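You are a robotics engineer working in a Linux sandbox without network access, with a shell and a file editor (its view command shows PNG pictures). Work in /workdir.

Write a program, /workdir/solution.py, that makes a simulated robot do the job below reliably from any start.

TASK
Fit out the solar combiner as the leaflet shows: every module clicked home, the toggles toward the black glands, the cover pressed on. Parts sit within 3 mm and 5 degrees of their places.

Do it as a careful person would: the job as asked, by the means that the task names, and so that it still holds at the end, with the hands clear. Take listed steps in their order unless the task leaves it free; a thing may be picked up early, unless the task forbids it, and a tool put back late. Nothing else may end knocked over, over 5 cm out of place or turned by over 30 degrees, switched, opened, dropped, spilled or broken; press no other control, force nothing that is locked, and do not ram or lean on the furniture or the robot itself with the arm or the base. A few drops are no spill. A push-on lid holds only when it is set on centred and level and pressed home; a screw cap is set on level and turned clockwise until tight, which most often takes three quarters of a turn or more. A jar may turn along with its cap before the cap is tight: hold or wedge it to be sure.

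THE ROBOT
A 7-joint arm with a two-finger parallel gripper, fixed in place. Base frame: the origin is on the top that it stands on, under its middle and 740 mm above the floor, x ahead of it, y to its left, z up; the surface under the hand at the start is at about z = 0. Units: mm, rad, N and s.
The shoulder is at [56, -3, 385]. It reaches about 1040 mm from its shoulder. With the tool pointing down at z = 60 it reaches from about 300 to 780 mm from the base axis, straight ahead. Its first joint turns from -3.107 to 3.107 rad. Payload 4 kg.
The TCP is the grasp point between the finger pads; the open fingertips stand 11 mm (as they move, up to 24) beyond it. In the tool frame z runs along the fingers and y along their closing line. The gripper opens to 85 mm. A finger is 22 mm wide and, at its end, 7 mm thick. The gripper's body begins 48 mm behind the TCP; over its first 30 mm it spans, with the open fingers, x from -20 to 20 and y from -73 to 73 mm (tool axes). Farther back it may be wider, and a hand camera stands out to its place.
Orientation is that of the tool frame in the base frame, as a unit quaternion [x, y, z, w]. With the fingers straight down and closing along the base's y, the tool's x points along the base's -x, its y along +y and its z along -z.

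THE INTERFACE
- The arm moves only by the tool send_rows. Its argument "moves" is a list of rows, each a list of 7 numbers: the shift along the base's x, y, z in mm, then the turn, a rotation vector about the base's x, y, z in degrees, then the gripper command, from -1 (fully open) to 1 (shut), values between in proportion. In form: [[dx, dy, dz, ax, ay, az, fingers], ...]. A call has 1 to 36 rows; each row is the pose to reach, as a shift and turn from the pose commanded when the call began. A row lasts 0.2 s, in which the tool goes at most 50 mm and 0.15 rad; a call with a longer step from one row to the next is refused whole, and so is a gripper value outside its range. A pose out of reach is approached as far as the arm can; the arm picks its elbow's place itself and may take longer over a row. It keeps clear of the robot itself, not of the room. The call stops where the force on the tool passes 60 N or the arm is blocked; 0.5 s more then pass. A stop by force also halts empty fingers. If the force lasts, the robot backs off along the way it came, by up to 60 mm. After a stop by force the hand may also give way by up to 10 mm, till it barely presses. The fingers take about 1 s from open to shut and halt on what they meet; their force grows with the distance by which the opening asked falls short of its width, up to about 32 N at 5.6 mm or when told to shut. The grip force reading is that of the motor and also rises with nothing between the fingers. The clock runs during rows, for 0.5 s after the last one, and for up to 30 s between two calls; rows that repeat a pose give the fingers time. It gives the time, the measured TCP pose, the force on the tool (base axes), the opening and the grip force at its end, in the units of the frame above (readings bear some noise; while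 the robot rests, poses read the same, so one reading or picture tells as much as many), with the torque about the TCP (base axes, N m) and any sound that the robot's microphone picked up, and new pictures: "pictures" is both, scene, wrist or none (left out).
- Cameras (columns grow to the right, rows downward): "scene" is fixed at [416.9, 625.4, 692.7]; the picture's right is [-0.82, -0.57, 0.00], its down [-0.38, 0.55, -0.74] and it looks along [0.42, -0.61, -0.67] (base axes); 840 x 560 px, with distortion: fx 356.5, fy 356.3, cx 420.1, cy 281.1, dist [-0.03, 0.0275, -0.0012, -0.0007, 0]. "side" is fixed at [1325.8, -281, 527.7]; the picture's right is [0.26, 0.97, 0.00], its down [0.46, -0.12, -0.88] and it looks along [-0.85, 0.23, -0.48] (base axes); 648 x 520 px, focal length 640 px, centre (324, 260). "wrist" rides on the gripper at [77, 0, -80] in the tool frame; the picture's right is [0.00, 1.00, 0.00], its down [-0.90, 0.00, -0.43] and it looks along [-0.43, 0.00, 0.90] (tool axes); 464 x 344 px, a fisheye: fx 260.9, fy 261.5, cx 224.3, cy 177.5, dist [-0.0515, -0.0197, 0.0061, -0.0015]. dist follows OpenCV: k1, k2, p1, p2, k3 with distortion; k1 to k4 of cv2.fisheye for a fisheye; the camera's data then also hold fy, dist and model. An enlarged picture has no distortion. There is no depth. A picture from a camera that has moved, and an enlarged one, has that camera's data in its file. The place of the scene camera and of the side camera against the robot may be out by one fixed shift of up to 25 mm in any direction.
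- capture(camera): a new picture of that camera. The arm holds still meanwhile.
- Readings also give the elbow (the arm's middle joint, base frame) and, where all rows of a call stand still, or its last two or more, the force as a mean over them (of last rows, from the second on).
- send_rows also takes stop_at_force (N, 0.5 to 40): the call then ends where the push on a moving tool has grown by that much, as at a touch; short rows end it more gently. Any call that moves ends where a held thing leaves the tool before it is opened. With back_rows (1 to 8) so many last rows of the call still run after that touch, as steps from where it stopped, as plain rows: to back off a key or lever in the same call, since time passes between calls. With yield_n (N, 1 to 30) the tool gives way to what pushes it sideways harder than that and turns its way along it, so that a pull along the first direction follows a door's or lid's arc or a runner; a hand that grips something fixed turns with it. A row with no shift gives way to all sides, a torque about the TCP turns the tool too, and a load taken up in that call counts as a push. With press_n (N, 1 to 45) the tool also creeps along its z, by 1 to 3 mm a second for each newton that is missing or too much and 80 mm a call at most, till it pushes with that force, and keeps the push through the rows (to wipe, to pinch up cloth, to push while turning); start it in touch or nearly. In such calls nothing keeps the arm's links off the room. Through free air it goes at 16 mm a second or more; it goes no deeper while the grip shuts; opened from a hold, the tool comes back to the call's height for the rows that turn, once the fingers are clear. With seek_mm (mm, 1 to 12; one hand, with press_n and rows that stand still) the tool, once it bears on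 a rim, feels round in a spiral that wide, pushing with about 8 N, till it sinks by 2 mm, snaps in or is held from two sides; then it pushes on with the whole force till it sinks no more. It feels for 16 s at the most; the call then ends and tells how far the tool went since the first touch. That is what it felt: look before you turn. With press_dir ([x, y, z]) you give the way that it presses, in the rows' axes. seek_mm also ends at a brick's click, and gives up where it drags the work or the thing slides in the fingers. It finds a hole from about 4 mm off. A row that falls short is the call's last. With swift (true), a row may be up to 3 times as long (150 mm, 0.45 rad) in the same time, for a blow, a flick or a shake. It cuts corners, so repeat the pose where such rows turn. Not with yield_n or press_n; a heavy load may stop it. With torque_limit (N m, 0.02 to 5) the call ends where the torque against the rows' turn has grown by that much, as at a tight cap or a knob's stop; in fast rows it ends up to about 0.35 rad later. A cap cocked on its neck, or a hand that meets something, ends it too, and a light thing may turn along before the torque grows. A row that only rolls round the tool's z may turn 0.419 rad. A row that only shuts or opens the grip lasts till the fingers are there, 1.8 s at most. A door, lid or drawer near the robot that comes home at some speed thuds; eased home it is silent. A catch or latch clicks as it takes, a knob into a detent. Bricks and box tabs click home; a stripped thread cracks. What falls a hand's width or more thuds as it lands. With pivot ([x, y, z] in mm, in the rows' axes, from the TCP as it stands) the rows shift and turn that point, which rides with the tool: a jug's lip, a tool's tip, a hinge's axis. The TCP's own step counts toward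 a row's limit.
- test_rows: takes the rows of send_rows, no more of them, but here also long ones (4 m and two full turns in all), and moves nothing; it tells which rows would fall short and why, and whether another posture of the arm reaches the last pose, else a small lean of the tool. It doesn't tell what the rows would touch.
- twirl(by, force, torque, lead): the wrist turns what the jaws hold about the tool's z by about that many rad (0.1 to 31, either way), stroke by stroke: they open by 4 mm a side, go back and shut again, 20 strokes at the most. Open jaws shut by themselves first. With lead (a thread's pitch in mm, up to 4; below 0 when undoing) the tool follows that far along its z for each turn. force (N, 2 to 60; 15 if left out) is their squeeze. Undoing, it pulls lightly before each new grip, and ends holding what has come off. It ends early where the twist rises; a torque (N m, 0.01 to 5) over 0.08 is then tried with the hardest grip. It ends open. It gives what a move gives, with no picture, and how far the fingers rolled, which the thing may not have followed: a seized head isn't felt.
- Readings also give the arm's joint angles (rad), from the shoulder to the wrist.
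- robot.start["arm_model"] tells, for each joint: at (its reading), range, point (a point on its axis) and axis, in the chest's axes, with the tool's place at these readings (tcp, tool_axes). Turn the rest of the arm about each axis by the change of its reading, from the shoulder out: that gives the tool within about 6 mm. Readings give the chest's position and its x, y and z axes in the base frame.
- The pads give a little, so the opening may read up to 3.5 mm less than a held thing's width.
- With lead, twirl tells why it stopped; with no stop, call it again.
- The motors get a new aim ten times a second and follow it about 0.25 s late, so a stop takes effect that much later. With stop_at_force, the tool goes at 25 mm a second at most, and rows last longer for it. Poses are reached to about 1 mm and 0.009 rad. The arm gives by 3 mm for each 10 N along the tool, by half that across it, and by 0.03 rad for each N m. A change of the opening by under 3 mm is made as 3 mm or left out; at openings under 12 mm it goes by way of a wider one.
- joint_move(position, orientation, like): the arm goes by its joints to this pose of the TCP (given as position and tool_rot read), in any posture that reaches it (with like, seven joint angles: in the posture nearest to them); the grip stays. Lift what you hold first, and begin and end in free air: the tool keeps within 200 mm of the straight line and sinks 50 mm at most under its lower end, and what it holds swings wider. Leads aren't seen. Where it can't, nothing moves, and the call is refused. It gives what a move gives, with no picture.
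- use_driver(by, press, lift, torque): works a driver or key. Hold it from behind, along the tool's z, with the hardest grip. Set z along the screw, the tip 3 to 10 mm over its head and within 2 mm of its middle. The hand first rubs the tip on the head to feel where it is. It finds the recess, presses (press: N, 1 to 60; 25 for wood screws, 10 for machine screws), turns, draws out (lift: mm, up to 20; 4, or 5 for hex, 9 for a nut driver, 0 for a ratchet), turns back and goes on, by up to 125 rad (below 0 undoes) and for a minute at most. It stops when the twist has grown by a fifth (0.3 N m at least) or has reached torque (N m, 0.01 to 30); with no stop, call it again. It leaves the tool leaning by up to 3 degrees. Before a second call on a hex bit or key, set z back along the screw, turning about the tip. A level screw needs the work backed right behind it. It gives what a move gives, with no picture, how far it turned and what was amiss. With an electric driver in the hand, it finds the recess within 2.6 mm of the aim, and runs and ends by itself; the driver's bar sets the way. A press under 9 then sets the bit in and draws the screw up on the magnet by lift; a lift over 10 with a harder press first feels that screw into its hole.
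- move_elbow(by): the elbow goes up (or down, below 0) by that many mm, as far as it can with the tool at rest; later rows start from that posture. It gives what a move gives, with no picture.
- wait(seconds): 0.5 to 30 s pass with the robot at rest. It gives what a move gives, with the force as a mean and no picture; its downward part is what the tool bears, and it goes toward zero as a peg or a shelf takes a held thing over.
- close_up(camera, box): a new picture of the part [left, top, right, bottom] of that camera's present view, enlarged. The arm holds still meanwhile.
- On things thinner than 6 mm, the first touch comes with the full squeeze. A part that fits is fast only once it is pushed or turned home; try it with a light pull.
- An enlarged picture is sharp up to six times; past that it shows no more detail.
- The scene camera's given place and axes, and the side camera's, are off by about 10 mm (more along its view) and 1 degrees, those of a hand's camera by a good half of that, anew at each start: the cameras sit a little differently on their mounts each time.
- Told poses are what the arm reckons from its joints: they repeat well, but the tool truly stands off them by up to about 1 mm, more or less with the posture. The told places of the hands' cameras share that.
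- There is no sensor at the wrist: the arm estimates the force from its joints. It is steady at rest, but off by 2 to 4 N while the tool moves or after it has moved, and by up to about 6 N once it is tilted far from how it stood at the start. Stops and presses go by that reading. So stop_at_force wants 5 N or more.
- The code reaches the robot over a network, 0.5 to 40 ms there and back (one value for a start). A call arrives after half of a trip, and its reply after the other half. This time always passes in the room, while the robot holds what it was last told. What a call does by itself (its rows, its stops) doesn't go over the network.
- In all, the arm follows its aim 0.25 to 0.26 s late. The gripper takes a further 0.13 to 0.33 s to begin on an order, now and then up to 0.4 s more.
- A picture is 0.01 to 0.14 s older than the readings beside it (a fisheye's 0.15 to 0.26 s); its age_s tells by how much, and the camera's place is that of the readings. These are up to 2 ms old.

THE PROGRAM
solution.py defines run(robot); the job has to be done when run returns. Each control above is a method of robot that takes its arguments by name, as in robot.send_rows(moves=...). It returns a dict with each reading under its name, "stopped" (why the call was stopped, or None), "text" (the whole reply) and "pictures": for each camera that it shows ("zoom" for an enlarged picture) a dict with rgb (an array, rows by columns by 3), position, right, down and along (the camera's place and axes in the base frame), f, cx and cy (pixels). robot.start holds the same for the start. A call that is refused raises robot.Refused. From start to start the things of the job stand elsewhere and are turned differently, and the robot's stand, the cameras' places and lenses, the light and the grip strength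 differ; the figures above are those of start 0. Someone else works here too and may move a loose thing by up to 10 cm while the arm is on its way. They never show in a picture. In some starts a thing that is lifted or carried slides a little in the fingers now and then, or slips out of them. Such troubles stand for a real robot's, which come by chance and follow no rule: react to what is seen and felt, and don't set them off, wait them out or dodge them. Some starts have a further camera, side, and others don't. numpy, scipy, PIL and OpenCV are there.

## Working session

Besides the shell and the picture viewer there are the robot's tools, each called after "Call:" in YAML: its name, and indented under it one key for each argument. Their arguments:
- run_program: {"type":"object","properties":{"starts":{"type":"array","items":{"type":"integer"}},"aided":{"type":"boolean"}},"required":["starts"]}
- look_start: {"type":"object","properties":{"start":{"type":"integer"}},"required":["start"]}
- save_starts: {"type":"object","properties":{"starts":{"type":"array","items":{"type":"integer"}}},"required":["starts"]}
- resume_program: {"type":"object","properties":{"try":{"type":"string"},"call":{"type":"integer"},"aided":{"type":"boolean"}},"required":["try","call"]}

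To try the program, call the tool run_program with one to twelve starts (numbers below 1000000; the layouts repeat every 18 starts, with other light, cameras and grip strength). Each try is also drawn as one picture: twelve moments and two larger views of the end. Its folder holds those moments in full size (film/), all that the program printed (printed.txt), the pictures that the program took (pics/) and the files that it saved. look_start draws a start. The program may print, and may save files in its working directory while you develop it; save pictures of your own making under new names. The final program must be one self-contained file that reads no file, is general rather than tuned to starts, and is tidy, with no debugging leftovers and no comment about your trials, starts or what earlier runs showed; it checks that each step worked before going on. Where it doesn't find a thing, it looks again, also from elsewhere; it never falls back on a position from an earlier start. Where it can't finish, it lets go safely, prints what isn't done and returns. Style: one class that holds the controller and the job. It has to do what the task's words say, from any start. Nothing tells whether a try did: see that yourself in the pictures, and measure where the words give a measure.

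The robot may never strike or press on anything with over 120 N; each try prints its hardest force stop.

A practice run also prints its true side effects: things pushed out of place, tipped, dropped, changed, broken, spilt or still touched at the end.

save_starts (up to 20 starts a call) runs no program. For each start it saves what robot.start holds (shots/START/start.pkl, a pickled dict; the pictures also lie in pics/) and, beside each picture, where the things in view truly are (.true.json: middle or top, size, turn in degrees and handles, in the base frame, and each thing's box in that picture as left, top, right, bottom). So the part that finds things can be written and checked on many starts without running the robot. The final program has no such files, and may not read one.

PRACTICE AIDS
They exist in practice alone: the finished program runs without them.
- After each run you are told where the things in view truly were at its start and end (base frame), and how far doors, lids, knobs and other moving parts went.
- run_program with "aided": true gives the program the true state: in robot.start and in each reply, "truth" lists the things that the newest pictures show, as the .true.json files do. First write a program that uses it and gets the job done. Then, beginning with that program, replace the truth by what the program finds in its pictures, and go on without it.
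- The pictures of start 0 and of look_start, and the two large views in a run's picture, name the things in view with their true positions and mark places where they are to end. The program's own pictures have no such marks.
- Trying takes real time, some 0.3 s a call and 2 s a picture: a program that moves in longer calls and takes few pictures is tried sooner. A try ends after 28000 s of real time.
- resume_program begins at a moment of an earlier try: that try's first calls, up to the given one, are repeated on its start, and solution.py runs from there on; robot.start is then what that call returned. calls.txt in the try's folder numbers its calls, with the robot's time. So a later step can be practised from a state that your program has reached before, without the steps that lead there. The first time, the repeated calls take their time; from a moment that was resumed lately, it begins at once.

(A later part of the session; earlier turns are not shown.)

```bash
cd /workdir && cat src/p3.py src/p4.py
```

```text
# ---------------------------------------------------------------- grips

CARRY_HEIGHT = 100.0
STANDOFF = 45.0
LIFT = 50.0
TABLE = placed(blocks((-2000, 2000, -2000, 2000, -100, 0)), np.eye(4))
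TURNS_LEFT = {'upright': 0, 'left': 1, 'right': 1, 'front': 1, 'back': 1, 'over': 2}
ONE_WAY_ROUND = ('breaker', 'isolator')

# The grip in which a part is pushed home: where the fingertips end, and the width between them.
FITTING_GRIPS = {'breaker': ((3.5, 0, 47), 45), 'isolator': ((0, 0, 47), 45), 'surge base': ((0, 0, 24), 80),
                 'cartridge': ((3.5, 0, 24.5), 45), 'end stop': ((7.5, 0, 25.7), 45), 'cover': ((0, 0, 65), 14)}

# Other places to grip a part: the axis of closing, the middle, the width and the lowest z for the fingers.
ZONES = {
    'breaker': [(1, (0, 0, 55), 45, 44), (0, (0, 0, 42), 17.6, -99), (1, (0, 0, 26), 80, -99),
                (2, (0, 36, 22), 44, -99), (2, (0, -36, 22), 44, -99)],
    'isolator': [(1, (0, 0, 55), 45, 44), (0, (0, 0, 42), 35.6, -99), (1, (0, 0, 26), 80, -99),
                 (2, (0, 36, 22), 44, -99), (2, (0, -36, 22), 44, -99)],
    'surge base': [(1, (0, 0, 24), 80, -99), (0, (0, 0, 15), 35.6, -99), (2, (0, 31, 22), 44, -99),
                   (2, (0, -31, 22), 44, -99)],
    'cartridge': [(1, (0, 0, 23), 45, -99), (0, (0, 0, 23), 17.7, -99), (2, (0, 0, 21), 42, -99)],
    'end stop': [(1, (0, 0, 20), 45, -99), (0, (0, 0, 20), 9, -99), (2, (0, 0, 19), 28, -99)],
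    'cover': [(1, (0, 0, 72), 14, 63), (0, (0, 0, 72), 50, 63)],
}


def grip_at(tips, along, closing, width):
    """A grip as the tool's pose in the part's frame and the width between the fingers."""
    axes = np.c_[np.cross(closing, along), closing, along]
    return SimpleNamespace(pose=frame(axes, tips - along * fingertip(width)), width=width)


def fitting_grips(kind):
    tips, width = FITTING_GRIPS[kind]
    return [grip_at(np.array(tips), -UP, np.array([0, side, 0]), width) for side in (-1, 1)]


def alike(kind, pose):
    """The poses in which a part looks and fits the same."""
    return [pose] if kind in ONE_WAY_ROUND else [pose, pose @ turn(z=180)]


@lru_cache(maxsize=None)
def carrying_grips(kind, rest, new_rest):
    """Grips for taking a part off the table in one rest and putting it back in another, best first."""
    ups = [np.rint(RESTS[name][2, :3]) for name in (rest, new_rest)]
    body, found = placed(BLOCKS[kind], np.eye(4)), []
    for rank, (axis, centre, width, floor) in enumerate(ZONES[kind]):
        closing = np.eye(3)[axis]
        if any(up[axis] for up in ups):
            continue
        for angle in np.arange(-65, 66, 5):
            along = turn(*(closing * angle))[:3, :3] @ -ups[0]
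            tilt = max(np.degrees(np.arccos(min(-along @ up, 1))) for up in ups)
            if tilt > 65.5:
                continue
            across = 11 * np.cross(closing, along)
            for depth in (9, 1, -7):
                tips = centre + depth * along
                for up, level in [(UP, floor + 0.7)] + [(up, (corners(BLOCKS[kind]) @ up).min()) for up in ups]:
                    tips = tips + up * max(0, level + 1.5 + abs(across @ up) - tips @ up)
                grips = [grip_at(tips, along, side * closing, width) for side in (-1, 1)]
                if clearance(placed(fingers(width + 1, width + 5), grips[0].pose), body) > 0:
                    found += [(tilt + 20 * rank, grip) for grip in grips]
                    break
    return [grip for _, grip in sorted(found, key=lambda item: item[0])]


def forearm(q):
    return placed(blocks((-48, 48, -55, 55, -45, FOREARM)), links(q)[1])


def raised(pose, rise):
    """Reachable poses that are higher by the rise, and if need be nearer or farther."""
    outward = unit((pose[:3, 3] - SHOULDER) * [1, 1, 0])
    poses = (shift(*(outward * reach + UP * rise)) @ pose for reach in (0, -25, 25, -50, 50, -90, 90))
    return (higher for higher in poses if posture(higher) is not None)


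def access(kind, pose, grip, obstacles, margin):
    """How the hand gets at a part in a grip and away again: its opening, a first lift and a pose above; or None."""
    tool = pose @ grip.pose
    q, standoff = posture(tool), tool @ shift(z=-STANDOFF)

    def passable(*stops):
        for stop in stops:
            there = posture(stop)
            if there is None or abs(there - q).max() > 1.0:
                return False
            body = np.r_[placed(HAND_BODY, stop), forearm(there)]
            if clearance(body, TABLE) < 5 + margin / 4 or clearance(body, obstacles) < margin + 4:
                return False
        return True

    def fits(opening, *stops):
        return all(clearance(placed(fingers(grip.width, opening), stop), obstacles) >= margin for stop in stops)

    way_in = tool, (tool + standoff) / 2, standoff
    if q is None or clearance(placed(fingers(grip.width, grip.width), tool), TABLE) < 0 or not passable(*way_in):
        return None
    openings = (min(grip.width + spare, FULLY_OPEN) for spare in (24, 14, 8))
    opening = next((opening for opening in openings if fits(opening, *way_in)), None)
    if opening is None:
        return None
    touch = min(0, clearance(placed(BLOCKS[kind], pose), obstacles)) - 0.5
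    for above, lifted in itertools.product(raised(tool, CARRY_HEIGHT + 10), (shift(z=LIFT) @ tool, standoff)):
        way_out = (tool + lifted) / 2, lifted, (lifted + above) / 2, above
        if (passable((standoff + above) / 2, *way_out) and fits(opening, (standoff + above) / 2, above)
                and fits(grip.width, *way_out)
                and all(clearance(placed(BLOCKS[kind], stop @ inv(grip.pose)), obstacles) > touch for stop in way_out)):
            return SimpleNamespace(opening=opening, lifted=lifted, above=above)
    return None


def ways_to_seat(kind, pose, seat, obstacles, margin):
    """A part's poses and grips in which it can go from there straight to its seat, best first."""
    options = []
    for taken, grip in itertools.product(alike(kind, pose), fitting_grips(kind)):
        ends = [posture(place @ grip.pose) for place in (taken, seat, shift(z=CARRY_HEIGHT) @ seat)]
        if all(q is not None for q in ends) and abs(ends[1] - ends[2]).max() < 1.0:
            options.append((abs(ends[0] - ends[1]).max(), taken, grip))
    for _, taken, grip in sorted(options, key=lambda option: option[0]):
        if access(kind, taken, grip, obstacles, margin):
            yield taken, grip


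def better_rests(rest):
    return [name for name in RESTS if TURNS_LEFT[name] == TURNS_LEFT[rest] - 1]


def workable(kind, pose, seat, obstacles):
    """Whether a part at this pose could be taken a step further with room to spare."""
    rest = rest_of(pose)
    if rest == 'upright':
        return any(ways_to_seat(kind, pose, seat, obstacles, 8))
    return any(access(kind, pose, grip, obstacles, 8)
               for new_rest in better_rests(rest) for grip in carrying_grips(kind, rest, new_rest)[:4])


def stages(kind, grip, rest, spots, obstacles, q, margin):
    """Poses at free spots to put a gripped part in, those first that keep the arm's posture near q."""
    for spot in spots:
        poses = [resting(kind, rest, yaw, spot) for yaw in range(0, 360, 30)]
        poses = [(pose, posture(pose @ grip.pose)) for pose in poses]
        for pose, _ in sorted((p for p in poses if p[1] is not None), key=lambda p: abs(p[1] - q).sum()):
            if clearance(placed(BLOCKS[kind], pose), obstacles) > 15 and access(kind, pose, grip, obstacles, margin):
                yield pose


def compliance(q):
    """How far the tool gives under a force, in mm for each N, in a posture."""
    tip = links(q)[2][:3, 3]
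    levers = np.array([links(q + 1e-3 * step)[2][:3, 3] - tip for step in np.eye(7)])
    return 0.83 * levers.T @ levers + 0.28 * np.eye(3)

# ---------------------------------------------------------------- the job

SEATS = [*[('breaker', shift(x, 0, 7.3)) for x in (-67, -49, -31, -13)], ('isolator', shift(14, 0, 7.3)),
         ('surge base', shift(50, 0, 7.3)), ('cartridge', shift(41, 0, 29.4)), ('cartridge', shift(59, 0, 29.4)),
         ('end stop', shift(72.5, 0, 7.3)), ('cover', shift(0, 0, 25.2))]
FIRST_TOUCH = {'cartridge': 6, 'cover': 6}
SQUEEZE = 9.0
WORK_AREA = (580, 380)
SEARCH_GRIDS = (((-320, -130), (-320, 120), (-100, 120), (-100, -130), (120, -130), (120, 120), (320, 120), (320, -130)),
                ((450, -150), (450, 150), (220, 200), (220, 0), (220, -220), (0, -220), (0, 200), (-220, 200),
                 (-220, 0), (-220, -220), (-470, -150), (-470, 150)))
CALIBRATION_VIEWS = ((-150, 5, 270, 0), (-90, -10, 270, 100), (-70, -32, 290, 0), (-10, -5, 290, -120),
                     (0, 15, 270, 0), (10, -5, 290, 120), (70, -32, 290, 0), (90, -10, 270, -100), (150, 5, 270, 0))


class Trouble(Exception):
    """A step went wrong; it may be tried again after a new look."""


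class Fitter:
    """Drives the arm and fits out the box."""

    def __init__(self, robot):
        self.robot = robot
        self.reading = robot.start
        self.aim = self.tool
        self.width = FULLY_OPEN
        self.lens = robot.start['pictures']['wrist']
        self.camera = inv(self.tool) @ make_view(self.lens).pose
        self.mount = np.eye(4)
        self.box = self.area = None
        self.leaflet, self.loose, self.seated, self.hints, self.failures = [], [], [], [], []
        self.held = self.grip = self.origin = self.attempt = None
        self.clicked = False
        self.fixed = placed(STAND, np.eye(4))

    # ------------------------------------------------------------ moving

    @property
    def tool(self):
        return frame(Rotation.from_quat(self.reading['tool_rot']).as_matrix(), self.reading['position'])

    @property
    def joints(self):
        return np.array(self.reading['joint angles'])

    def move(self, goal, step=30.0, hold=1, **options):
        """Goes straight to a pose; tells whether it got there without a stop."""
        change = np.r_[goal[:3, 3] - self.aim[:3, 3], rotvec(goal[:3, :3] @ self.aim[:3, :3].T)]
        count = int(np.ceil(max(np.linalg.norm(change[:3]) / step, np.linalg.norm(change[3:]) / 5, 1)))
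        rows = [[*(change * min(k / count, 1)).tolist(), 1 - 2 * self.width / FULLY_OPEN]
                for k in range(1, min(count + hold, 36) + 1)]
        self.reading = self.robot.send_rows(moves=rows, **options)
        self.clicked |= any(sound in str(self.reading.get('heard')) for sound in ('snap', 'click'))
        arrived = count <= 36 and not self.reading['stopped'] and 'short' not in self.reading['text']
        self.aim = goal if arrived else self.tool
        return arrived

    def creep(self, goal, force=12.0):
        """Goes slowly to a pose where nothing should be in the way."""
        if not self.move(goal, stop_at_force=force):
            raise Trouble(f"the hand did not get through ({self.reading['stopped']})")

    def set_fingers(self, width):
        self.width = float(np.clip(width, 0, FULLY_OPEN))
        self.move(self.aim, hold=0)

    def travel_room(self, q, tool=None):
        """The gap round the arm and its load in a posture, when all that is on the table counts as tall."""
        tool = links(q)[2] if tool is None else tool
        moving = np.r_[forearm(q), placed(np.r_[HAND_BODY, fingers(0, FULLY_OPEN)], tool)]
        if self.held:
            moving = np.r_[moving, placed(BLOCKS[self.held.kind], tool @ self.held.pose)]
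        table = placed(blocks((-2000, 2000, -2000, 2000, -100, CARRY_HEIGHT - 20)), np.eye(4))
        return clearance(moving, np.r_[self.fixed, table])

    def route(self, goal):
        """Postures to pass by joint moves so that the arm keeps clear, ending at the goal; or None."""
        def detours(pose, q):
            yield 0, []
            for rise in (50, 130, 240):
                for higher in itertools.islice(raised(pose, rise), 1):
                    yield 60 + rise + 60 * abs(posture(higher) - q).max(), [posture(higher)]
                yield 90 + rise, [q - np.eye(7)[1] * rise / 500]

        start, end = self.joints, posture(goal)
        ways = sorted(itertools.product(detours(self.aim, start), detours(goal, end)), key=lambda w: w[0][0] + w[1][0])
        tightest = min(self.travel_room(start), self.travel_room(end)) - 4
        for margin, ((_, first), (_, second)) in itertools.product((18, 8), ways):
            legs = list(itertools.pairwise([start, *first, *second, end]))
            if all(self.travel_room(q) >= min(margin, tightest)
                   for a, b in legs for q in np.linspace(a, b, 3 + int(abs(a - b).max() / 0.15))[1:]):
                return [q for a, b in legs for q in self.split(a, b) + [b]]
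        return None

    def split(self, start, end):
        """Stops on a joint move that keep each leg close to a straight line."""
        path = np.array([links(q)[2][:3, 3] for q in np.linspace(start, end, 9)])
        bow = np.linalg.norm(path - np.linspace(path[0], path[-1], 9), axis=1).max()
        if bow < 150 and path[:, 2].min() > min(path[0, 2], path[-1, 2]) - 35:
            return []
        half = (start + end) / 2
        return self.split(start, half) + [half] + self.split(half, end)

    def leg(self, q, halvings=3):
        """One joint move; where the robot finds no way, two shorter ones, and at last a straight one."""
        pose = links(q)[2]
        try:
            self.reading = self.robot.joint_move(position=pose[:3, 3].tolist(), like=q.tolist(),
                                                 orientation=Rotation.from_matrix(pose[:3, :3]).as_quat().tolist())
            self.aim = pose
        except self.robot.Refused:
            if halvings:
                self.leg(0.55 * self.joints + 0.45 * q, halvings - 1)
                return self.leg(q, halvings - 1)
            self.move(pose, step=15, hold=3)
        if self.reading['stopped'] or np.linalg.norm(self.tool[:3, 3] - pose[:3, 3]) > 8:
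            self.aim = self.tool
            raise Trouble(f"the arm did not get there ({self.reading['stopped']})")

    def travel(self, goal):
        """Goes through free air to a pose above all that is on the table."""
        stops = None if posture(goal) is None else self.route(goal)
        if stops is None:
            raise Trouble('no free way for the arm')
        for q in stops:
            self.leg(q)

    # ------------------------------------------------------------ looking

    def picture(self, point, radius):
        """An enlarged wrist picture round a point, with the hand and the stand as its screens."""
        self.reading = self.robot.wait(seconds=0.5)
        local = apply(inv(self.tool @ self.camera @ self.mount), point)
        angle = np.arctan2(np.hypot(*local[:2]), local[2])
        centre = np.array([self.lens['cx'], self.lens['cy']]) + self.lens['f'] * angle * unit(local[:2] + 1e-9)
        half = self.lens['f'] * np.arctan2(radius, np.linalg.norm(local))
        size = self.lens['rgb'].shape[1::-1]
        centre = np.clip(centre, 30, np.array(size) - 30)
        box = np.r_[np.maximum(centre - half, 0), np.minimum(centre + half, size)].astype(int).tolist()
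        view = make_view(self.robot.close_up(camera='wrist', box=box)['pictures']['zoom'])
        view.pose = view.told @ self.mount
        opening = np.clip(self.reading['opening'], 0, FULLY_OPEN)
        view.screens = [(fingers(opening, opening + 2), self.tool), (STAND, np.eye(4))]
        return view

    def viewpoint(self, point, yaw, tilt, distance):
        """The tool pose from which the camera sees a point in the part of its picture above the fingers."""
        pose = turn(z=yaw) @ turn(y=tilt) @ DOWN
        sight = pose[:3, :3] @ unit(np.array([-0.18, 0, 1]))
        return shift(*(point - distance * sight - apply(pose, self.camera[:3, 3]))) @ pose, sight

    def look(self, point, radius, distance, sight=-UP):
        """Takes a picture of a point, as nearly along the sight as the arm can."""
        now = self.joints
        options = []
        for yaw, tilt, extra in itertools.product(range(0, 360, 20), (-55, -40, -25, -10, 5, 20, 35), (0, 90)):
            pose, line = self.viewpoint(np.array(point, float), yaw, tilt, distance + extra)
            q = posture(pose)
            if q is not None:
                off = np.arccos(np.clip(line @ sight, -1, 1))
                options.append((6 * off + 0.25 * abs(q - now).max() + 0.01 * (extra + abs(tilt)), q, pose))
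        options = (pose for _, q, pose in sorted(options, key=lambda o: o[0]) if self.travel_room(q, pose) >= 20)
        for pose in itertools.islice(options, 4):
            try:
                self.travel(pose)
                return self.picture(point, radius)
            except Trouble:
                continue
        raise Trouble('no place to look from')

    def box_guesses(self):
        """Places where the box may be: as the fixed cameras see it, then all over the table."""
        for camera in ('scene', 'side'):
            if camera in self.robot.start['pictures']:
                height, width = self.robot.start['pictures'][camera]['rgb'].shape[:2]
                view = make_view(self.robot.close_up(camera=camera, box=[0, 0, width, height])['pictures']['zoom'])
                view.screens = [(STAND, np.eye(4))]
                found = match(view, gains(view), 'box', ['upright'], np.array([450, 0, 15.0]), 550, 5,
                              range(0, 360, 6), ring=20)
                yield found[0][1][:3, 3]
        for angle in (0, 25, -25, 50, -50, 75, -75):
            yield apply(turn(z=angle), [480, 0, 0]) + SHOULDER * [1, 1, 0]

    def find_box(self):
        """Finds the box, and from views all round it also how the wrist camera truly sits."""
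        for guess in self.box_guesses():
            try:
                view = self.look(guess + 15 * UP, 200, 460)
            except Trouble:
                continue
            box, support = box_in(view, guess + 15 * UP, 120, range(0, 360, 4))
            if support > 0.45 and abs(right_way_round(view, box)) > 0.3:
                break
        else:
            raise Trouble('the box was not found')
        self.box = box @ turn(z=0 if right_way_round(view, box) > 0 else 180)
        room = self.fixed
        behind = self.look(apply(self.box, [0, 220, 0]), 330, 500, unit(0.4 * self.box[:3, 1] - UP))
        self.find_leaflet(behind, room)
        centre, views, poses = self.box[:3, 3] * [1, 1, 0] + 15 * UP, [], []
        for roll, tilt, distance, aside in CALIBRATION_VIEWS:
            pose = self.viewpoint(centre, heading(centre - SHOULDER) + roll, tilt, distance)[0] @ shift(y=aside)
            if posture(pose) is None or self.travel_room(posture(pose), pose) < 20:
                continue
            try:
                self.travel(pose)
            except Trouble:
                continue
            view = self.picture(centre, 135)
            seen, support = box_in(view, centre, 35, heading(self.box[:3, 0]) + np.arange(-3, 3.1, 1))
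            if support > 0.45:
                views.append(view)
                poses.append(seen)
        if len(views) < 3:
            raise Trouble('too few good views of the box')
        self.mount, self.box = calibrate(views, poses)
        behind.pose = behind.told @ self.mount
        self.find_leaflet(behind, room)

    def find_leaflet(self, view, room):
        """Adds the leaning leaflet and the wall behind it to the room's obstacles."""
        votes = {name: value * (outline(view, BLOCKS['box'], self.box) == 0) for name, value in gains(view).items()}
        _, foot = match(view, votes, 'leaflet foot', ['upright'], apply(self.box, [0, 260, 0]), 200, 5,
                        heading(self.box[:3, 0]) + np.arange(-40, 41, 2))[0]
        tiles = blocks(*[(x, x + 55, -6, 60, z, z + 56) for x in range(-220, 220, 55) for z in range(-6, 330, 56)])
        self.leaflet = [(tiles, foot @ turn(x=-33))]
        wall = apply(inv(self.box) @ foot, [(-210, 195, 0), (210, 195, 0)])[:, 1].max()
        self.fixed = np.r_[room, placed(blocks((-220, 220, -8, 150, -20, 330)), foot @ turn(x=-33)),
                           placed(blocks((-2000, 2000, wall, wall + 500, 0, 2000)), self.box)]

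    def note(self, view, suspect=None):
        """Brings the list of loose parts up to date with a view."""
        before, found = self.loose, scan(view, self.loose, self.standing(), suspect)
        self.loose = [part for part in found if (abs(apply(inv(self.box), part.centre)[:2]) < WORK_AREA).all()]
        self.hints += [part.centre for part in before if part not in self.loose]

    def missing(self):
        return Counter(kind for kind, _ in SEATS[len(self.seated):]) - Counter(part.kind for part in self.loose)

    def search(self, everywhere):
        """Looks for the parts that are not known: where they last were, and if need be all over the table."""
        slants = [unit(self.box[:3, :3] @ [x, y, -1]) for x, y in ((0, 0), (0.35, 0.35), (-0.35, 0.35), (0, -0.45))]
        places = [(hint, 170, 340, sight) for sight in slants for hint in self.hints[::-1]]
        if everywhere:
            places += [(apply(self.box, [x, y, 20]), 200, 400, sight)
                       for sight, grid in zip(slants, itertools.cycle(SEARCH_GRIDS)) for x, y in grid]
        for place in places:
            if not self.missing():
                break
            try:
                self.note(self.look(*place))
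            except Trouble:
                continue
        self.hints = []

    def inspect(self, part):
        """Works out anew from close by how a part lies; a cartridge is looked at from all sides for its window."""
        point, sights = part.centre, [-UP]
        if part.kind == 'cartridge' and rest_of(part.pose) != 'upright':
            sights = [unit(apply(turn(z=heading(part.pose[:3, 2]) + yaw), [-1, 0, -1])) for yaw in (25, 205, 115, 295)]
        for sight in sights:
            self.note(self.look(point, 150 if part.kind == 'cover' else 95, 270, sight), suspect=part)
            part = next((other for other in self.loose if np.linalg.norm(other.centre - point) < 25), part)
            part.inspected = True
            if part in self.loose and (part.marked or part.kind != 'cartridge'):
                break
```

```bash
cd /workdir && cat src/p5.py; cat dev1.py; cat cases.py; cat sol_dev.py; cat dv.py; cat off.py
```

```text
    # ------------------------------------------------------------ planning

    def standing(self):
        """What stays where it is, as screens."""
        return [(BLOCKS['box'], self.box), *self.leaflet, *map(solid, self.seated)]

    def obstacles(self, *ignored):
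        parts = [part for part in self.loose + self.seated if part not in ignored]
        return np.concatenate([self.fixed, placed(BLOCKS['box'], self.box), *map(bulk, parts)])

    def modules(self):
        """The room that the modules will take in the box."""
        return placed(blocks((-76, 77, -40, 40, 7, 52), (-76, 68, -23, 23, 52, 78)), self.box)

    def seat_of(self, kind):
        return self.box @ next(seat for name, seat in SEATS[len(self.seated):] if name == kind)

    def worn_out(self, tool):
        """Whether a handling with the tool at about this pose has failed twice."""
        return sum(near(tool, failed, 10, 12) for failed in self.failures) >= 2

    def free_spots(self, kind, obstacles):
        """Roomy places in easy reach, between things that are known to stand on the table."""
        radius = np.linalg.norm(corners(BLOCKS[kind])[..., :2], axis=2).max()
        low, high = self.area + [[radius / 2], [-radius / 2]]
        rated = []
        for place in itertools.product(np.arange(low[0], high[0], 30), np.arange(low[1], high[1], 30), [0]):
            x, y, _ = apply(self.box, place)
            reach = np.hypot(x - SHOULDER[0], y)
            if 330 < reach < 690:
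                room = clearance(placed(blocks((-1, 1, -1, 1, 0, 80)), shift(x, y)), obstacles, radius + 90)
                failed = sum(np.hypot(*(tool[:2, 3] - (x, y))) < 50 for tool in self.failures)
                rated.append((room - 0.15 * abs(reach - 520) - 40 * failed, (x, y)))
        spots = []
        for _, spot in sorted(rated, reverse=True):
            if len(spots) < 10 and all(np.hypot(*np.subtract(spot, other)) > 55 for other in spots):
                spots.append(spot)
        return spots

    def good_stage(self, kind, grip, rest, spots, obstacles, q, margin):
        """A pose to put a gripped part in from which it can be taken further; or None."""
        later = np.r_[obstacles, self.modules()]
        return next((pose for pose in stages(kind, grip, rest, spots, obstacles, q, margin)
                     if workable(kind, pose, self.seat_of(kind), later)), None)

    def plan_fitting(self, part, margin, ignored=()):
        """A grip in which a part can go straight to its seat; or None."""
        if rest_of(part.pose) == 'upright':
            for pose, grip in ways_to_seat(part.kind, part.pose, self.seat_of(part.kind),
                                           self.obstacles(part, *ignored), margin):
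                if not self.worn_out(pose @ grip.pose):
                    part.pose = pose
                    return SimpleNamespace(part=part, grip=grip, rest=None)
        return None

    def plan_staging(self, part, margin, ignored=()):
        """A grip in which a part can be turned toward upright, or else just moved to a better place; or None."""
        obstacles, rest = self.obstacles(part, *ignored), rest_of(part.pose)
        spots = self.free_spots(part.kind, obstacles)
        for new_rest in better_rests(rest) + [rest]:
            for grip in carrying_grips(part.kind, rest, new_rest):
                tool = part.pose @ grip.pose
                if access(part.kind, part.pose, grip, obstacles, margin) and not self.worn_out(tool) and self.good_stage(
                        part.kind, grip, new_rest, spots, obstacles, posture(tool), 8) is not None:
                    return SimpleNamespace(part=part, grip=grip, rest=new_rest)
        return None

    def plan_clearing(self, part, margin):
        """A way to move a neighbour that keeps the hand from a part; or None."""
        close = sorted((other for other in self.loose if other is not part),
                       key=lambda other: clearance(bulk(other), bulk(part), 200))[:3]
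        for count in (1, 2, 3):
            for group in itertools.combinations(close, count):
                if self.plan_fitting(part, margin, group) or self.plan_staging(part, margin, group):
                    plan = next(filter(None, (self.plan_staging(other, margin) for other in group)), None)
                    if plan:
                        return plan
        return None

    def plan(self, kind):
        """The next handling that brings a part of this kind nearer to its seat."""
        parts = sorted((part for part in self.loose if part.kind == kind),
                       key=lambda part: (TURNS_LEFT[rest_of(part.pose)], -part.merit))
        for margin, planner, part in itertools.product(
                (3.0, 1.0), (self.plan_fitting, self.plan_staging, self.plan_clearing), parts):
            plan = planner(part, margin)
            if plan:
                return plan
        self.failures = []
        for part in parts:
            self.inspect(part)
        raise Trouble(f'no way to take the {kind}' if parts else f'the {kind} was not found')

    # ------------------------------------------------------------ handling

    def confirm(self, part, planned, grip, radius):
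        """Looks that the part is still where it was and that the way to it is still free."""
        self.note(self.picture(part.centre, radius))
        if part not in self.loose or np.linalg.norm(part.centre - apply(planned, middle(part.kind))) > 6:
            raise Trouble(f'the {part.kind} is not where it was')
        obstacles = self.obstacles(part)
        if clearance(placed(np.r_[HAND_BODY, fingers(grip.width, self.width)], part.pose @ grip.pose), obstacles) < 0:
            raise Trouble(f'something is in the way to the {part.kind}')

    def pick(self, part, grip):
        """Takes a part and lifts it above everything else."""
        planned, self.attempt = part.pose, part.pose @ grip.pose
        way = next(filter(None, (access(part.kind, planned, grip, self.obstacles(part), gap) for gap in (3.0, 1.0))))
        self.travel(way.above)
        self.set_fingers(way.opening)
        self.confirm(part, planned, grip, 160)
        self.creep(part.pose @ grip.pose @ shift(z=-STANDOFF))
        self.confirm(part, planned, grip, 100)
        tool = part.pose @ grip.pose
        self.loose.remove(part)
        self.hints.append(part.centre)
        self.creep(tool @ shift(z=5 - STANDOFF))
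        self.creep(tool)
        self.set_fingers(grip.width - SQUEEZE)
        if not -4.5 < self.reading['opening'] - grip.width < 3.5:
            raise Trouble(f'the fingers did not close on the {part.kind} as they should')
        self.hints.pop()
        self.held, self.grip, self.origin = Part(part.kind, inv(self.tool) @ part.pose, marked=part.marked), grip, part.pose
        self.creep(shift(*(way.lifted - planned @ grip.pose)[:3, 3]) @ tool, 20)
        self.creep(way.above, 20)
        self.check_hold(first=True)

    def holding(self):
        return self.reading['opening'] > self.width + 3.5

    def check_hold(self, first=False):
        """Looks how the part sits in the fingers: as it was taken, slid down, or knocked askew."""
        kind, expected, axes = self.held.kind, self.tool @ self.held.pose, self.tool[:3, :3]
        view = self.picture(apply(expected, middle(kind)), 150 if kind == 'cover' else 75)
        if not self.holding():
            raise Trouble(f'the {kind} slipped out')
        lower = [shift(z=-slide) @ expected for slide in (0, 6, 12, 18)]
        guesses = [(0.0, fit(view, kind, expected, (0.5, 0.4, 0.3, 0.15, 0.3, 0.15), axes=axes)),
                   *[(0.08, fit(view, kind, pose, (0.5, 0.5, 2.5, 0.3, 0.3, 0.3))) for pose in lower[1:]],
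                   *[(0.2, fit(view, kind, pose, (3, 0.4, 3, 0.3, 4, 0.3), axes=axes)) for pose in lower]]
        doubt, (pose, self.held.merit) = max(guesses, key=lambda guess: guess[1][1] - guess[0])
        if first or doubt:
            self.held.pose = inv(self.tool) @ pose
        return view

    def put_down(self, rest):
        """Sets the held part on a free spot: in that rest and handy for the next step, or else as it can."""
        kind, obstacles = self.held.kind, self.obstacles()
        grip = SimpleNamespace(pose=inv(self.held.pose), width=self.grip.width)
        spots = self.free_spots(kind, obstacles)
        rests = list(dict.fromkeys([rest, rest_of(self.origin), *RESTS_TO_TRY[kind]]))
        options = itertools.chain(
            (self.good_stage(kind, grip, name, spots, obstacles, self.joints, 4) for name in rests),
            (pose for name in rests for pose in stages(kind, grip, name, spots, obstacles, self.joints, 1)))
        stage = next((pose for pose in options if pose is not None), None)
        if stage is None:
            raise Trouble(f'no place for the {kind}')
        way, self.attempt = access(kind, stage, grip, obstacles, 1), stage @ grip.pose
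        self.travel(way.above)
        self.check_hold()
        self.creep(shift(z=LIFT) @ stage @ inv(self.held.pose))
        self.creep(shift(z=20) @ stage @ inv(self.held.pose))
        self.check_hold()
        self.move(shift(z=-4.5) @ stage @ inv(self.held.pose), step=3, stop_at_force=6)
        if not self.holding() or apply(self.tool, self.held.centre)[2] > apply(stage, middle(kind))[2] + 4:
            raise Trouble(f'the {kind} did not get down to the table')
        self.set_fingers(way.opening)
        known = self.held.marked or kind not in LOOKALIKES
        part, self.held = Part(kind, stage, GOOD_MATCH, marked=self.held.marked, inspected=known), None
        self.loose.append(part)
        self.creep(self.aim @ shift(z=-STANDOFF))
        self.note(self.picture(part.centre, 100))
        self.creep(way.above)

    def press(self, lean):
        """Pushes down, harder and harder and with a lean to one side, till there is a click, and eases off."""
        give, start = compliance(self.joints), self.tool
        for load in (6, 12, 17, 22, 27, 32, 38):
            if self.clicked:
                break
            self.move(shift(*give @ (lean - load * UP)) @ start, hold=2)
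        self.move(shift(*give @ (-14 * UP)) @ self.tool, hold=2)
        self.move(self.tool)

    def is_fast(self):
        """Whether the held part stays down under a light pull."""
        start, pull = self.tool, compliance(self.joints) @ (6 * UP)
        self.move(shift(*pull) @ start, hold=2)
        rise = self.tool[2, 3] - start[2, 3]
        self.move(shift(*-2 * pull) @ start, hold=2)
        self.move(start)
        return rise < 0.25 * pull[2] and self.holding()

    def push_home(self):
        """Lowers the held part into its seat, from a little beside its neighbour, and presses it in."""
        kind = self.held.kind
        seat = self.seat_of(kind)
        aside, level = (0, 20) if kind == 'cover' else (4, 34 if kind == 'cartridge' else 18)
        self.attempt = None

        def at(x, y, z):
            return seat @ shift(x, y, z) @ inv(self.held.pose)

        def check_grip():
            self.check_hold()
            if not near(inv(self.held.pose), self.grip.pose, 4, 4):
                raise Trouble(f'the {kind} has moved in the fingers')

        self.travel(at(aside, 0, CARRY_HEIGHT))
        check_grip()
        self.creep(at(aside, 0, level))
        for x, y in ((0, 0), (-1, 0), (-0.5, 0.8), (-0.5, -0.8), (1.2, 0)):
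            check_grip()
            self.clicked = False
            for place, step in ((at(aside, y, 11), 30), (at(x, y, 9), 30), (at(x, y, -4), 1.5)):
                if not self.move(place, step, stop_at_force=7):
                    break
            if not self.holding():
                raise Trouble(f'the {kind} slipped out')
            if self.tool[2, 3] - at(0, 0, 0)[2, 3] < FIRST_TOUCH.get(kind, 1) + 2.5:
                self.press(lean=-0.6 * aside * seat[:3, 0])
                if self.tool[2, 3] - at(0, 0, 0)[2, 3] < 3 and (self.clicked or self.is_fast()):
                    break
            self.creep(shift(z=at(0, 0, level)[2, 3] - self.tool[2, 3]) @ self.tool, 20)
            self.creep(at(aside, 0, level), 20)
        else:
            raise Trouble(f'the {kind} did not click home')
        self.set_fingers(self.grip.width + 12)
        self.seated.append(Part(kind, seat, marked=True))
        self.held = None
        self.move(shift(z=STANDOFF) @ self.aim, stop_at_force=15)
        self.check_seat()

    def check_seat(self):
        """Looks, if need be from several sides, that the part fitted last is in its place and the right way round."""
        part, others = self.seated[-1], self.standing()[:-1]
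        radius = 130 if part.kind == 'cover' else 80
        view = self.picture(part.centre, radius)
        self.move(shift(z=CARRY_HEIGHT - STANDOFF) @ self.aim, stop_at_force=15)
        slants = (unit(self.box[:3, :3] @ [x, y, -1]) for x, y in ((-0.4, 0.3), (-0.2, -0.4), (0, 0)))
        for view in itertools.chain([view], (self.look(part.centre, radius, 280, sight) for sight in slants)):
            seen = recheck(view, part, others)
            if seen.merit > 0.48 and near(seen.pose, part.pose, 2.8, 4.5):
                return seen
        self.hints.append(self.seated.pop().centre)
        raise Trouble(f'the {part.kind} is not in its place')

    def recover(self):
        """Gets the hand clear and empty after a step went wrong."""
        self.aim = self.tool
        self.move(self.aim, hold=3)
        if self.held and not self.holding():
            self.hints.append(apply(self.tool, self.held.centre) * [1, 1, 0] + 20 * UP)
            self.held = None
        bottom = apply(self.tool, [0, 0, 24])[2]
        if self.held:
            bottom = lowest(self.held.kind, self.tool @ self.held.pose)
        elif self.reading['grasp_force'] > 5:
            self.set_fingers(self.reading['opening'] + 12)
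        for higher in itertools.islice(raised(self.aim, max(CARRY_HEIGHT + 10 - bottom, 0)), 1):
            self.move(shift(z=min(higher[2, 3] - self.aim[2, 3], LIFT)) @ self.aim, stop_at_force=20)
            self.move(higher, stop_at_force=20)
        if self.held:
            self.check_hold()
            self.put_down(rest_of(self.tool @ self.held.pose))

    # ------------------------------------------------------------ the steps

    def plan_ahead(self, kind):
        """A way to move a later part that the modules would hem in; or None."""
        for part in self.loose:
            if part.kind != kind and clearance(bulk(part), self.modules(), 120) < 120:
                later = np.r_[self.obstacles(*self.loose), self.modules()]
                rest = rest_of(part.pose)
                if not any(access(part.kind, part.pose, grip, later, 4) for grip in carrying_grips(part.kind, rest, rest)):
                    plan = self.plan_staging(part, 3.0)
                    if plan:
                        return plan
        return None

    def step(self):
        """One look or one handling toward fitting the next part."""
        kind = SEATS[len(self.seated)][0]
        self.search(everywhere=all(part.kind != kind for part in self.loose) and not self.hints)
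        plan = self.plan_ahead(kind) or self.plan(kind)
        if not plan.part.inspected and (plan.part.merit < 0.8 or not plan.part.marked):
            return self.inspect(plan.part)
        self.pick(plan.part, plan.grip)
        if plan.rest:
            self.put_down(plan.rest)
        else:
            self.push_home()

    def survey(self):
        self.move(shift(z=max(0, 390 - self.aim[2, 3])) @ self.aim)
        self.find_box()
        self.search(everywhere=True)
        footprints = [apply(part.pose, corners(BLOCKS[part.kind])) for part in self.loose + [Part('box', self.box)]]
        points = apply(inv(self.box), np.concatenate(footprints).reshape(-1, 3))[:, :2]
        self.area = np.array([points.min(0), points.max(0)])

    def persist(self, action, is_done, tries):
        """Repeats an action till its work is done, getting the hand clear and empty after each trouble."""
        troubled = False
        for _ in range(tries):
            try:
                self.attempt = None
                if troubled:
                    self.recover()
                troubled = False
                action()
            except (Trouble, self.robot.Refused) as trouble:
                print(f'Trouble: {trouble}.')
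                self.failures += [] if self.attempt is None else [self.attempt]
                troubled = True
            if is_done() and not troubled:
                self.failures = []
                return True
        return False

    def let_go(self):
        """Lowers a part that found no place till it rests on something, opens the fingers and raises the hand."""
        if self.held:
            self.move(shift(z=-lowest(self.held.kind, self.tool @ self.held.pose)) @ self.aim, stop_at_force=6)
            self.set_fingers(self.grip.width + 12)
            self.held = None
        for higher in itertools.islice(raised(self.aim, max(250 - self.aim[2, 3], 0)), 1):
            self.move(higher, stop_at_force=20)

    def fit_out(self):
        """Does the whole job, as far as it can, and tells what is left."""
        if self.area is not None or self.persist(self.survey, lambda: self.area is not None, 3):
            for count in range(len(self.seated), len(SEATS)):
                if not self.persist(self.step, lambda: len(self.seated) > count, 24):
                    self.persist(self.recover, lambda: self.held is None, 3)
                    break
        self.let_go()
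        left = [kind for kind, _ in SEATS[len(self.seated):]]
        print(f"Not fitted: {', '.join(left)}." if left else 'All parts have clicked home and the cover is on.')


def run(robot):
    Fitter(robot).fit_out()
import pickle,time,contextlib,traceback,sys
from lay import *
np.set_printoptions(suppress=True,precision=1,linewidth=170)
def r1(x): return np.round(np.array(x,float),1)
def six(p): return r1(np.r_[p[:3,3],rotvec(p[:3,:3])])
def tag(p): return f'{p.kind[:5]}:{rest_of(p.pose)[:2]}({p.centre[0]:.0f},{p.centre[1]:.0f}){p.merit:.2f}'+'*'*p.marked
class Dev(Fitter):
    verbose=False
    def say(s,*a): print(f'[{s.robot.n} {s.reading["time_s"]:.0f}s]',*a,flush=True)
    def picture(s,point,radius):
        v=super().picture(point,radius); v.rgb=s.robot.last['pictures']['zoom']['rgb']; v.tool=s.tool; v.q=s.joints; v.truth=s.robot.last.get('truth'); v.held=s.held and (s.held.kind,s.held.pose.copy()); v.n=s.robot.n; v.items=[]
        v.seated=[(p.kind,p.pose) for p in s.seated]; v.known=[(p.kind,p.pose,p.merit,p.marked) for p in s.loose]
        s.flush(); s.views=[v]; return v
    def flush(s):
        with open('log.pkl','ab') as f:
            for v in s.views: pickle.dump((SimpleNamespace(**{**v.__dict__,'image':None,'maps':None}),dict(box=s.box,mount=s.mount,leaflet=s.leaflet,fixed=s.fixed,area=s.area)),f)
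        s.views=[]
    def note(s,v,suspect=None):
        b=list(s.loose); super().note(v,suspect); v.items=[(p.kind,p.pose) for p in s.loose]
        g=[tag(p) for p in b if p not in s.loose]; n=[tag(p) for p in s.loose if p not in b]
        if g or n: s.say('  note','-',*g,'+',*n)
        v.maps=None
        if s.area is not None:
            for t in v.truth or []:
                if max(t['size'])<200 and 'combiner' not in t['name'] and 'foot_top_z' in t and all(np.linalg.norm(p.centre-t['centre'])>8 for p in s.loose+s.seated):
                    key=(t['name'],*np.round(np.array(t['centre'])/4))
                    if key not in s.__dict__.setdefault('odd',set()): s.odd.add(key); s.say('  UNSEEN',t['name'],t['centre'],'box',r1(apply(inv(s.box),t['centre'])).round(),'tilt',t['tilt'],t['foot_top_z'])
    def inspect(s,p): s.say('inspect',tag(p)); super().inspect(p)
    def pick(s,p,g): s.say('PICK',tag(p),'w',g.width,'tilt',round(np.degrees(np.arccos(min(1,-(p.pose@g.pose)[2,2]))))); super().pick(p,g)
    def put_down(s,rest): s.say('put_down',rest); super().put_down(rest)
    def push_home(s):
        s.say('push_home'); s.verbose=True; k=s.held.kind
        try: super().push_home(); s.say('SEATED',k)
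        finally: s.verbose=False
    def check_seat(s):
        n=s.robot.n; p=super().check_seat(); v=s.views[-1]; v.items=[(p.kind,p.pose)]; s.say('  seat',six(inv(s.seated[-1].pose)@p.pose),round(p.merit,2),'calls',s.robot.n-n,[(r1(apply(inv(s.seated[-1].pose),t['centre'])-middle(s.seated[-1].kind)).tolist(),t['tilt']) for t in v.truth or [] if np.linalg.norm(t['centre']-s.seated[-1].centre)<9])
    def check_hold(s,first=False):
        a=s.held.pose; v=super().check_hold(first); s.say('  hold',six(inv(a)@s.held.pose),round(s.held.merit,2),'open',s.reading['opening']); v.items=[(s.held.kind,s.tool@s.held.pose)]
        return v
    def move(s,goal,*a,**k):
        ok=super().move(goal,*a,**k); r=s.reading
        p=inv(s.seat_of(s.held.kind))@s.tool@s.held.pose if s.verbose and s.held else None
        if p is not None and (p[2,3]<7 or not ok): s.say('    ~',six(p),'F',r1(r['ft_force']@s.box[:3,:3]),'M',r1(r['moment']@s.box[:3,:3]),(r['stopped'] or '')[:50],r.get('heard') or '')
        elif not ok or r.get('heard'): s.say('   stop' if not ok else '   heard',(r['stopped'] or '')[:150] or ' '.join(l for l in r['text'].splitlines() if 'short' in l),r.get('heard') or '')
        return ok
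class Tap:
    def __init__(s,r): s.r=r; s.n=0; s.q=s.p=0
    def __getattr__(s,n):
        f=getattr(s.r,n)
        if n in('start','Refused'): return f
        def g(**k):
            try: s.last=f(**k)
            except s.r.Refused as e:
                print('REFUSED',n,e,{a:np.round(b,2).tolist() for a,b in k.items() if a not in('moves','camera')},'from',s.q,s.p); raise
            s.n+=1
            s.q=s.last.get('joint angles',s.q); s.p=s.last.get('position',s.p)
            if n!='send_rows' and s.last.get('heard'): print('   HEARD',n,s.last['heard'])
            return s.last
        return g
def run(robot,res=None,job=None):
    t0=time.time(); end='done'
    if res: d=resumed(robot,*res)
    else: d=Dev(Tap(robot)); d.views=[]; d.start0=robot.start
    pickle.dump({k:v for k,v in d.start0.items() if k in('pictures','position','tool_rot')},open('start.pkl','wb'))
    with open('out.txt','w') as f, contextlib.redirect_stdout(f):
        try:
            if job and not res: d.survey()
            if job: job(d)
            d.fit_out()
        except Exception as e: traceback.print_exc(file=f); end=repr(e)
    d.flush()
    o=open('out.txt').read()
    print(end,'seated',len(d.seated),'picks',o.count('PICK'),'troubles',o.count('Trouble:'),'cpu',round(time.process_time()),'wall',round(time.time()-t0))
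def resumed(robot,run,n):
    """a Dev with the state that an earlier try had at call n"""
    from dv import load; L=load(run,False); v=[v for v in L['views'] if v.n<=n][-1]
    st=L['start']
    t=Tap(robot); d=Dev(SimpleNamespace(start=st)); d.robot=t; d.start0=st; t.n=n; d.views=[]
    d.reading=robot.start if 'tool_rot' in robot.start else t.wait(seconds=0.5); d.aim=d.tool
    d.box,d.fixed,d.leaflet,d.area,d.mount=L['box'],L['fixed'],L['leaflet'],L['area'],L['mount']
    d.loose=[Part(*k) for k in v.known]; d.seated=[Part(*k) for k in v.seated]
    if v.held:
        d.held=Part(*v.held); w=min((z[2] for z in ZONES[d.held.kind]),key=lambda w:abs(w-d.reading['opening']))
        d.grip=SimpleNamespace(pose=inv(d.held.pose),width=w); d.width=w-SQUEEZE; d.origin=resting(d.held.kind,'upright',0,(500,0))
    else: d.width=min(85,d.reading['opening'])
    return d
def truth(d,name=''):
    r=d.robot.send_rows(moves=[[0,0,0,0,0,0,1-2*d.width/85]],pictures='both')
    print('  truth',[(t['name'][-7:],r1(apply(inv(d.box),t['centre'])).tolist(),t['tilt']) for t in r['truth'] if name in t['name'] and abs(apply(inv(d.box),t['centre'])[1])<40])
from off import *
from lay import NAME
def cases(pat='032'):
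    for r in sorted(glob.glob(f'/workdir/runs/{pat}*')):
        L=load(r.split('/')[-1]); G={}
        for v in L['views']:
            if 'case' in v.__dict__: G.setdefault(v.case[0],[]).append(v)
        for i,V in G.items():
            f,_=fitter(L,V[0].n); kind,T=str(V[0].case[1]),V[0].case[2]
            tr=[t for v in V for t in v.truth if NAME.get(t['name'])==kind and all(np.linalg.norm(p.centre-t['centre'])>8 for p in f.loose+f.seated)]
            t=min(tr,key=lambda t:np.linalg.norm(t['centre']-T),default=None)
            yield SimpleNamespace(name=f'{r[-2:]}.{i}',f=f,views=V,kind=kind,T=T,t=t)
if __name__=='__main__':
    ims=[]
    for c in cases():
        odd=c.t and (c.t['foot_top_z'][0]>1.5 or min(abs(c.t['tilt']-a) for a in (0,90,180))>3)
        print(c.name,c.kind,c.t and (apply(inv(c.f.box),c.t['centre']).round(),c.t['tilt'],c.t['foot_top_z'],round(np.linalg.norm(c.t['centre'][:2]-c.T[:2]))),'ODD'*bool(odd))
        if odd: ims.append(draw(c.views[1],[],1,c.name+' '+c.kind))
    tile(ims[:12],'v/a.png',4)
import sys; sys.path.insert(0,'/workdir')
from dev1 import run
import pickle,time,glob
from main import *
from vw import tile
np.set_printoptions(precision=2,suppress=True,linewidth=160)
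class Lazy(SimpleNamespace):
    def __getattr__(s,k):
        if k!='image': raise AttributeError(k)
        return cv2.GaussianBlur(s.rgb.astype(np.float32),(0,0),.7)
def load(run,lazy=True):
    f=open(glob.glob(f'/workdir/runs/{run}/log.pkl')[0],'rb'); L=pickle.load(f)
    if isinstance(L,tuple):
        R=[L]
        while True:
            try: R.append(pickle.load(f))
            except Exception: break
        L=dict(R[-1][1],views=[r[0] for r in R],start=pickle.load(open(f.name[:-7]+'start.pkl','rb')))
    L['views']=[Lazy(**{k:x for k,x in v.__dict__.items() if k!='image'}) for v in L['views']]
    return L
def draw(v,items,sc=1,tag='',screens=True):
    im=cv2.resize(v.rgb[...,::-1].copy(),None,fx=sc,fy=sc,interpolation=cv2.INTER_CUBIC)
    if screens:
        for parts,pose in v.screens:
            m=cv2.resize(outline(v,parts,pose),None,fx=sc,fy=sc); cv2.drawContours(im,cv2.findContours(m,0,1)[0],-1,(255,0,255))
    for kind,pose,*c in items:
        P,H=edges(kind)[:2]; ok=~hidden(P,apply(inv(pose),v.pose[:3,3]),BLOCKS[kind][COLOURS[kind]!='glass'])
        for a,b in zip(project(v,apply(pose,(P-H*.6)[ok])),project(v,apply(pose,(P+H*.6)[ok]))):
            if abs(np.r_[a,b]).max()<3000: cv2.line(im,tuple((((a+.5)*sc-.5)*16).astype(int)),tuple((((b+.5)*sc-.5)*16).astype(int)),c[0] if c else (0,0,255),1,cv2.LINE_AA,4)
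    cv2.putText(im,str(tag),(5,20),0,.6,(0,255,255),2)
    return im
def mapim(v):
    m=colour_maps(v); C=dict(table=(90,90,0),white=(255,255,255),dark=(140,0,140),orange=(0,120,255),yellow=(0,255,255),blue=(255,0,0),red=(0,0,255),green=(0,255,0))
    im=np.zeros(v.rgb.shape,np.float32)
    for k,c in C.items(): im=im*(1-m[k][...,None])+m[k][...,None]*np.array(c)
    return im.astype(np.uint8)
from dv import *
def fitter(L,n):
    v=[v for v in L['views'] if v.n<=n][-1]
    f=Fitter.__new__(Fitter); f.box=L['box']; f.fixed=L['fixed']; f.leaflet=L['leaflet']; f.area=L['area']; f.mount=L['mount']
    f.loose=[Part(*k) for k in v.known]; f.seated=[Part(*k) for k in v.seated]; f.hints=[]
    f.held=v.held and Part(*v.held); f.aim=v.tool
    q=getattr(v,'q',None); q=posture(v.tool) if q is None else q
    f.reading={'tool_rot':Rotation.from_matrix(v.tool[:3,:3]).as_quat(),'position':v.tool[:3,3],'joint angles':q}
    return f,v
```

```bash
cd /workdir && ./build.sh && cp sol_dev.py solution.py && cat tr.sh lg.sh build.sh && ls runs | tail -8 && df -h /workdir | tail -1
```

```text
#!/bin/sh
# troubles of runs
for r in runs/$1_start*; do echo "== $r"; grep -h -e Trouble -e REFUSED -e Error -e HEARD $r/out.txt | cut -c1-${2:-90} | sed 's/ {.*//' | sort | uniq -c | sort -rn | head -${3:-8}; done
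#!/bin/sh
# short log of a run
grep -v '    ~' runs/$1/out.txt | grep -v 'hold \[ *-\?0\.[0-9]* *-\?0\.[0-9]* *-\?0\.[0-9]* .*\] 0\.[6-9]' | sed 's/; the commanded pose.*//' | cut -c1-${2:-140}
#!/bin/sh
cat src/p[0-9].py > main.py
030_start51
031_start47
032_start54
032_start55
032_start58
032_start61
032_start64
032_start68
/dev/vda        252G  5.5G   76G   7% /
```

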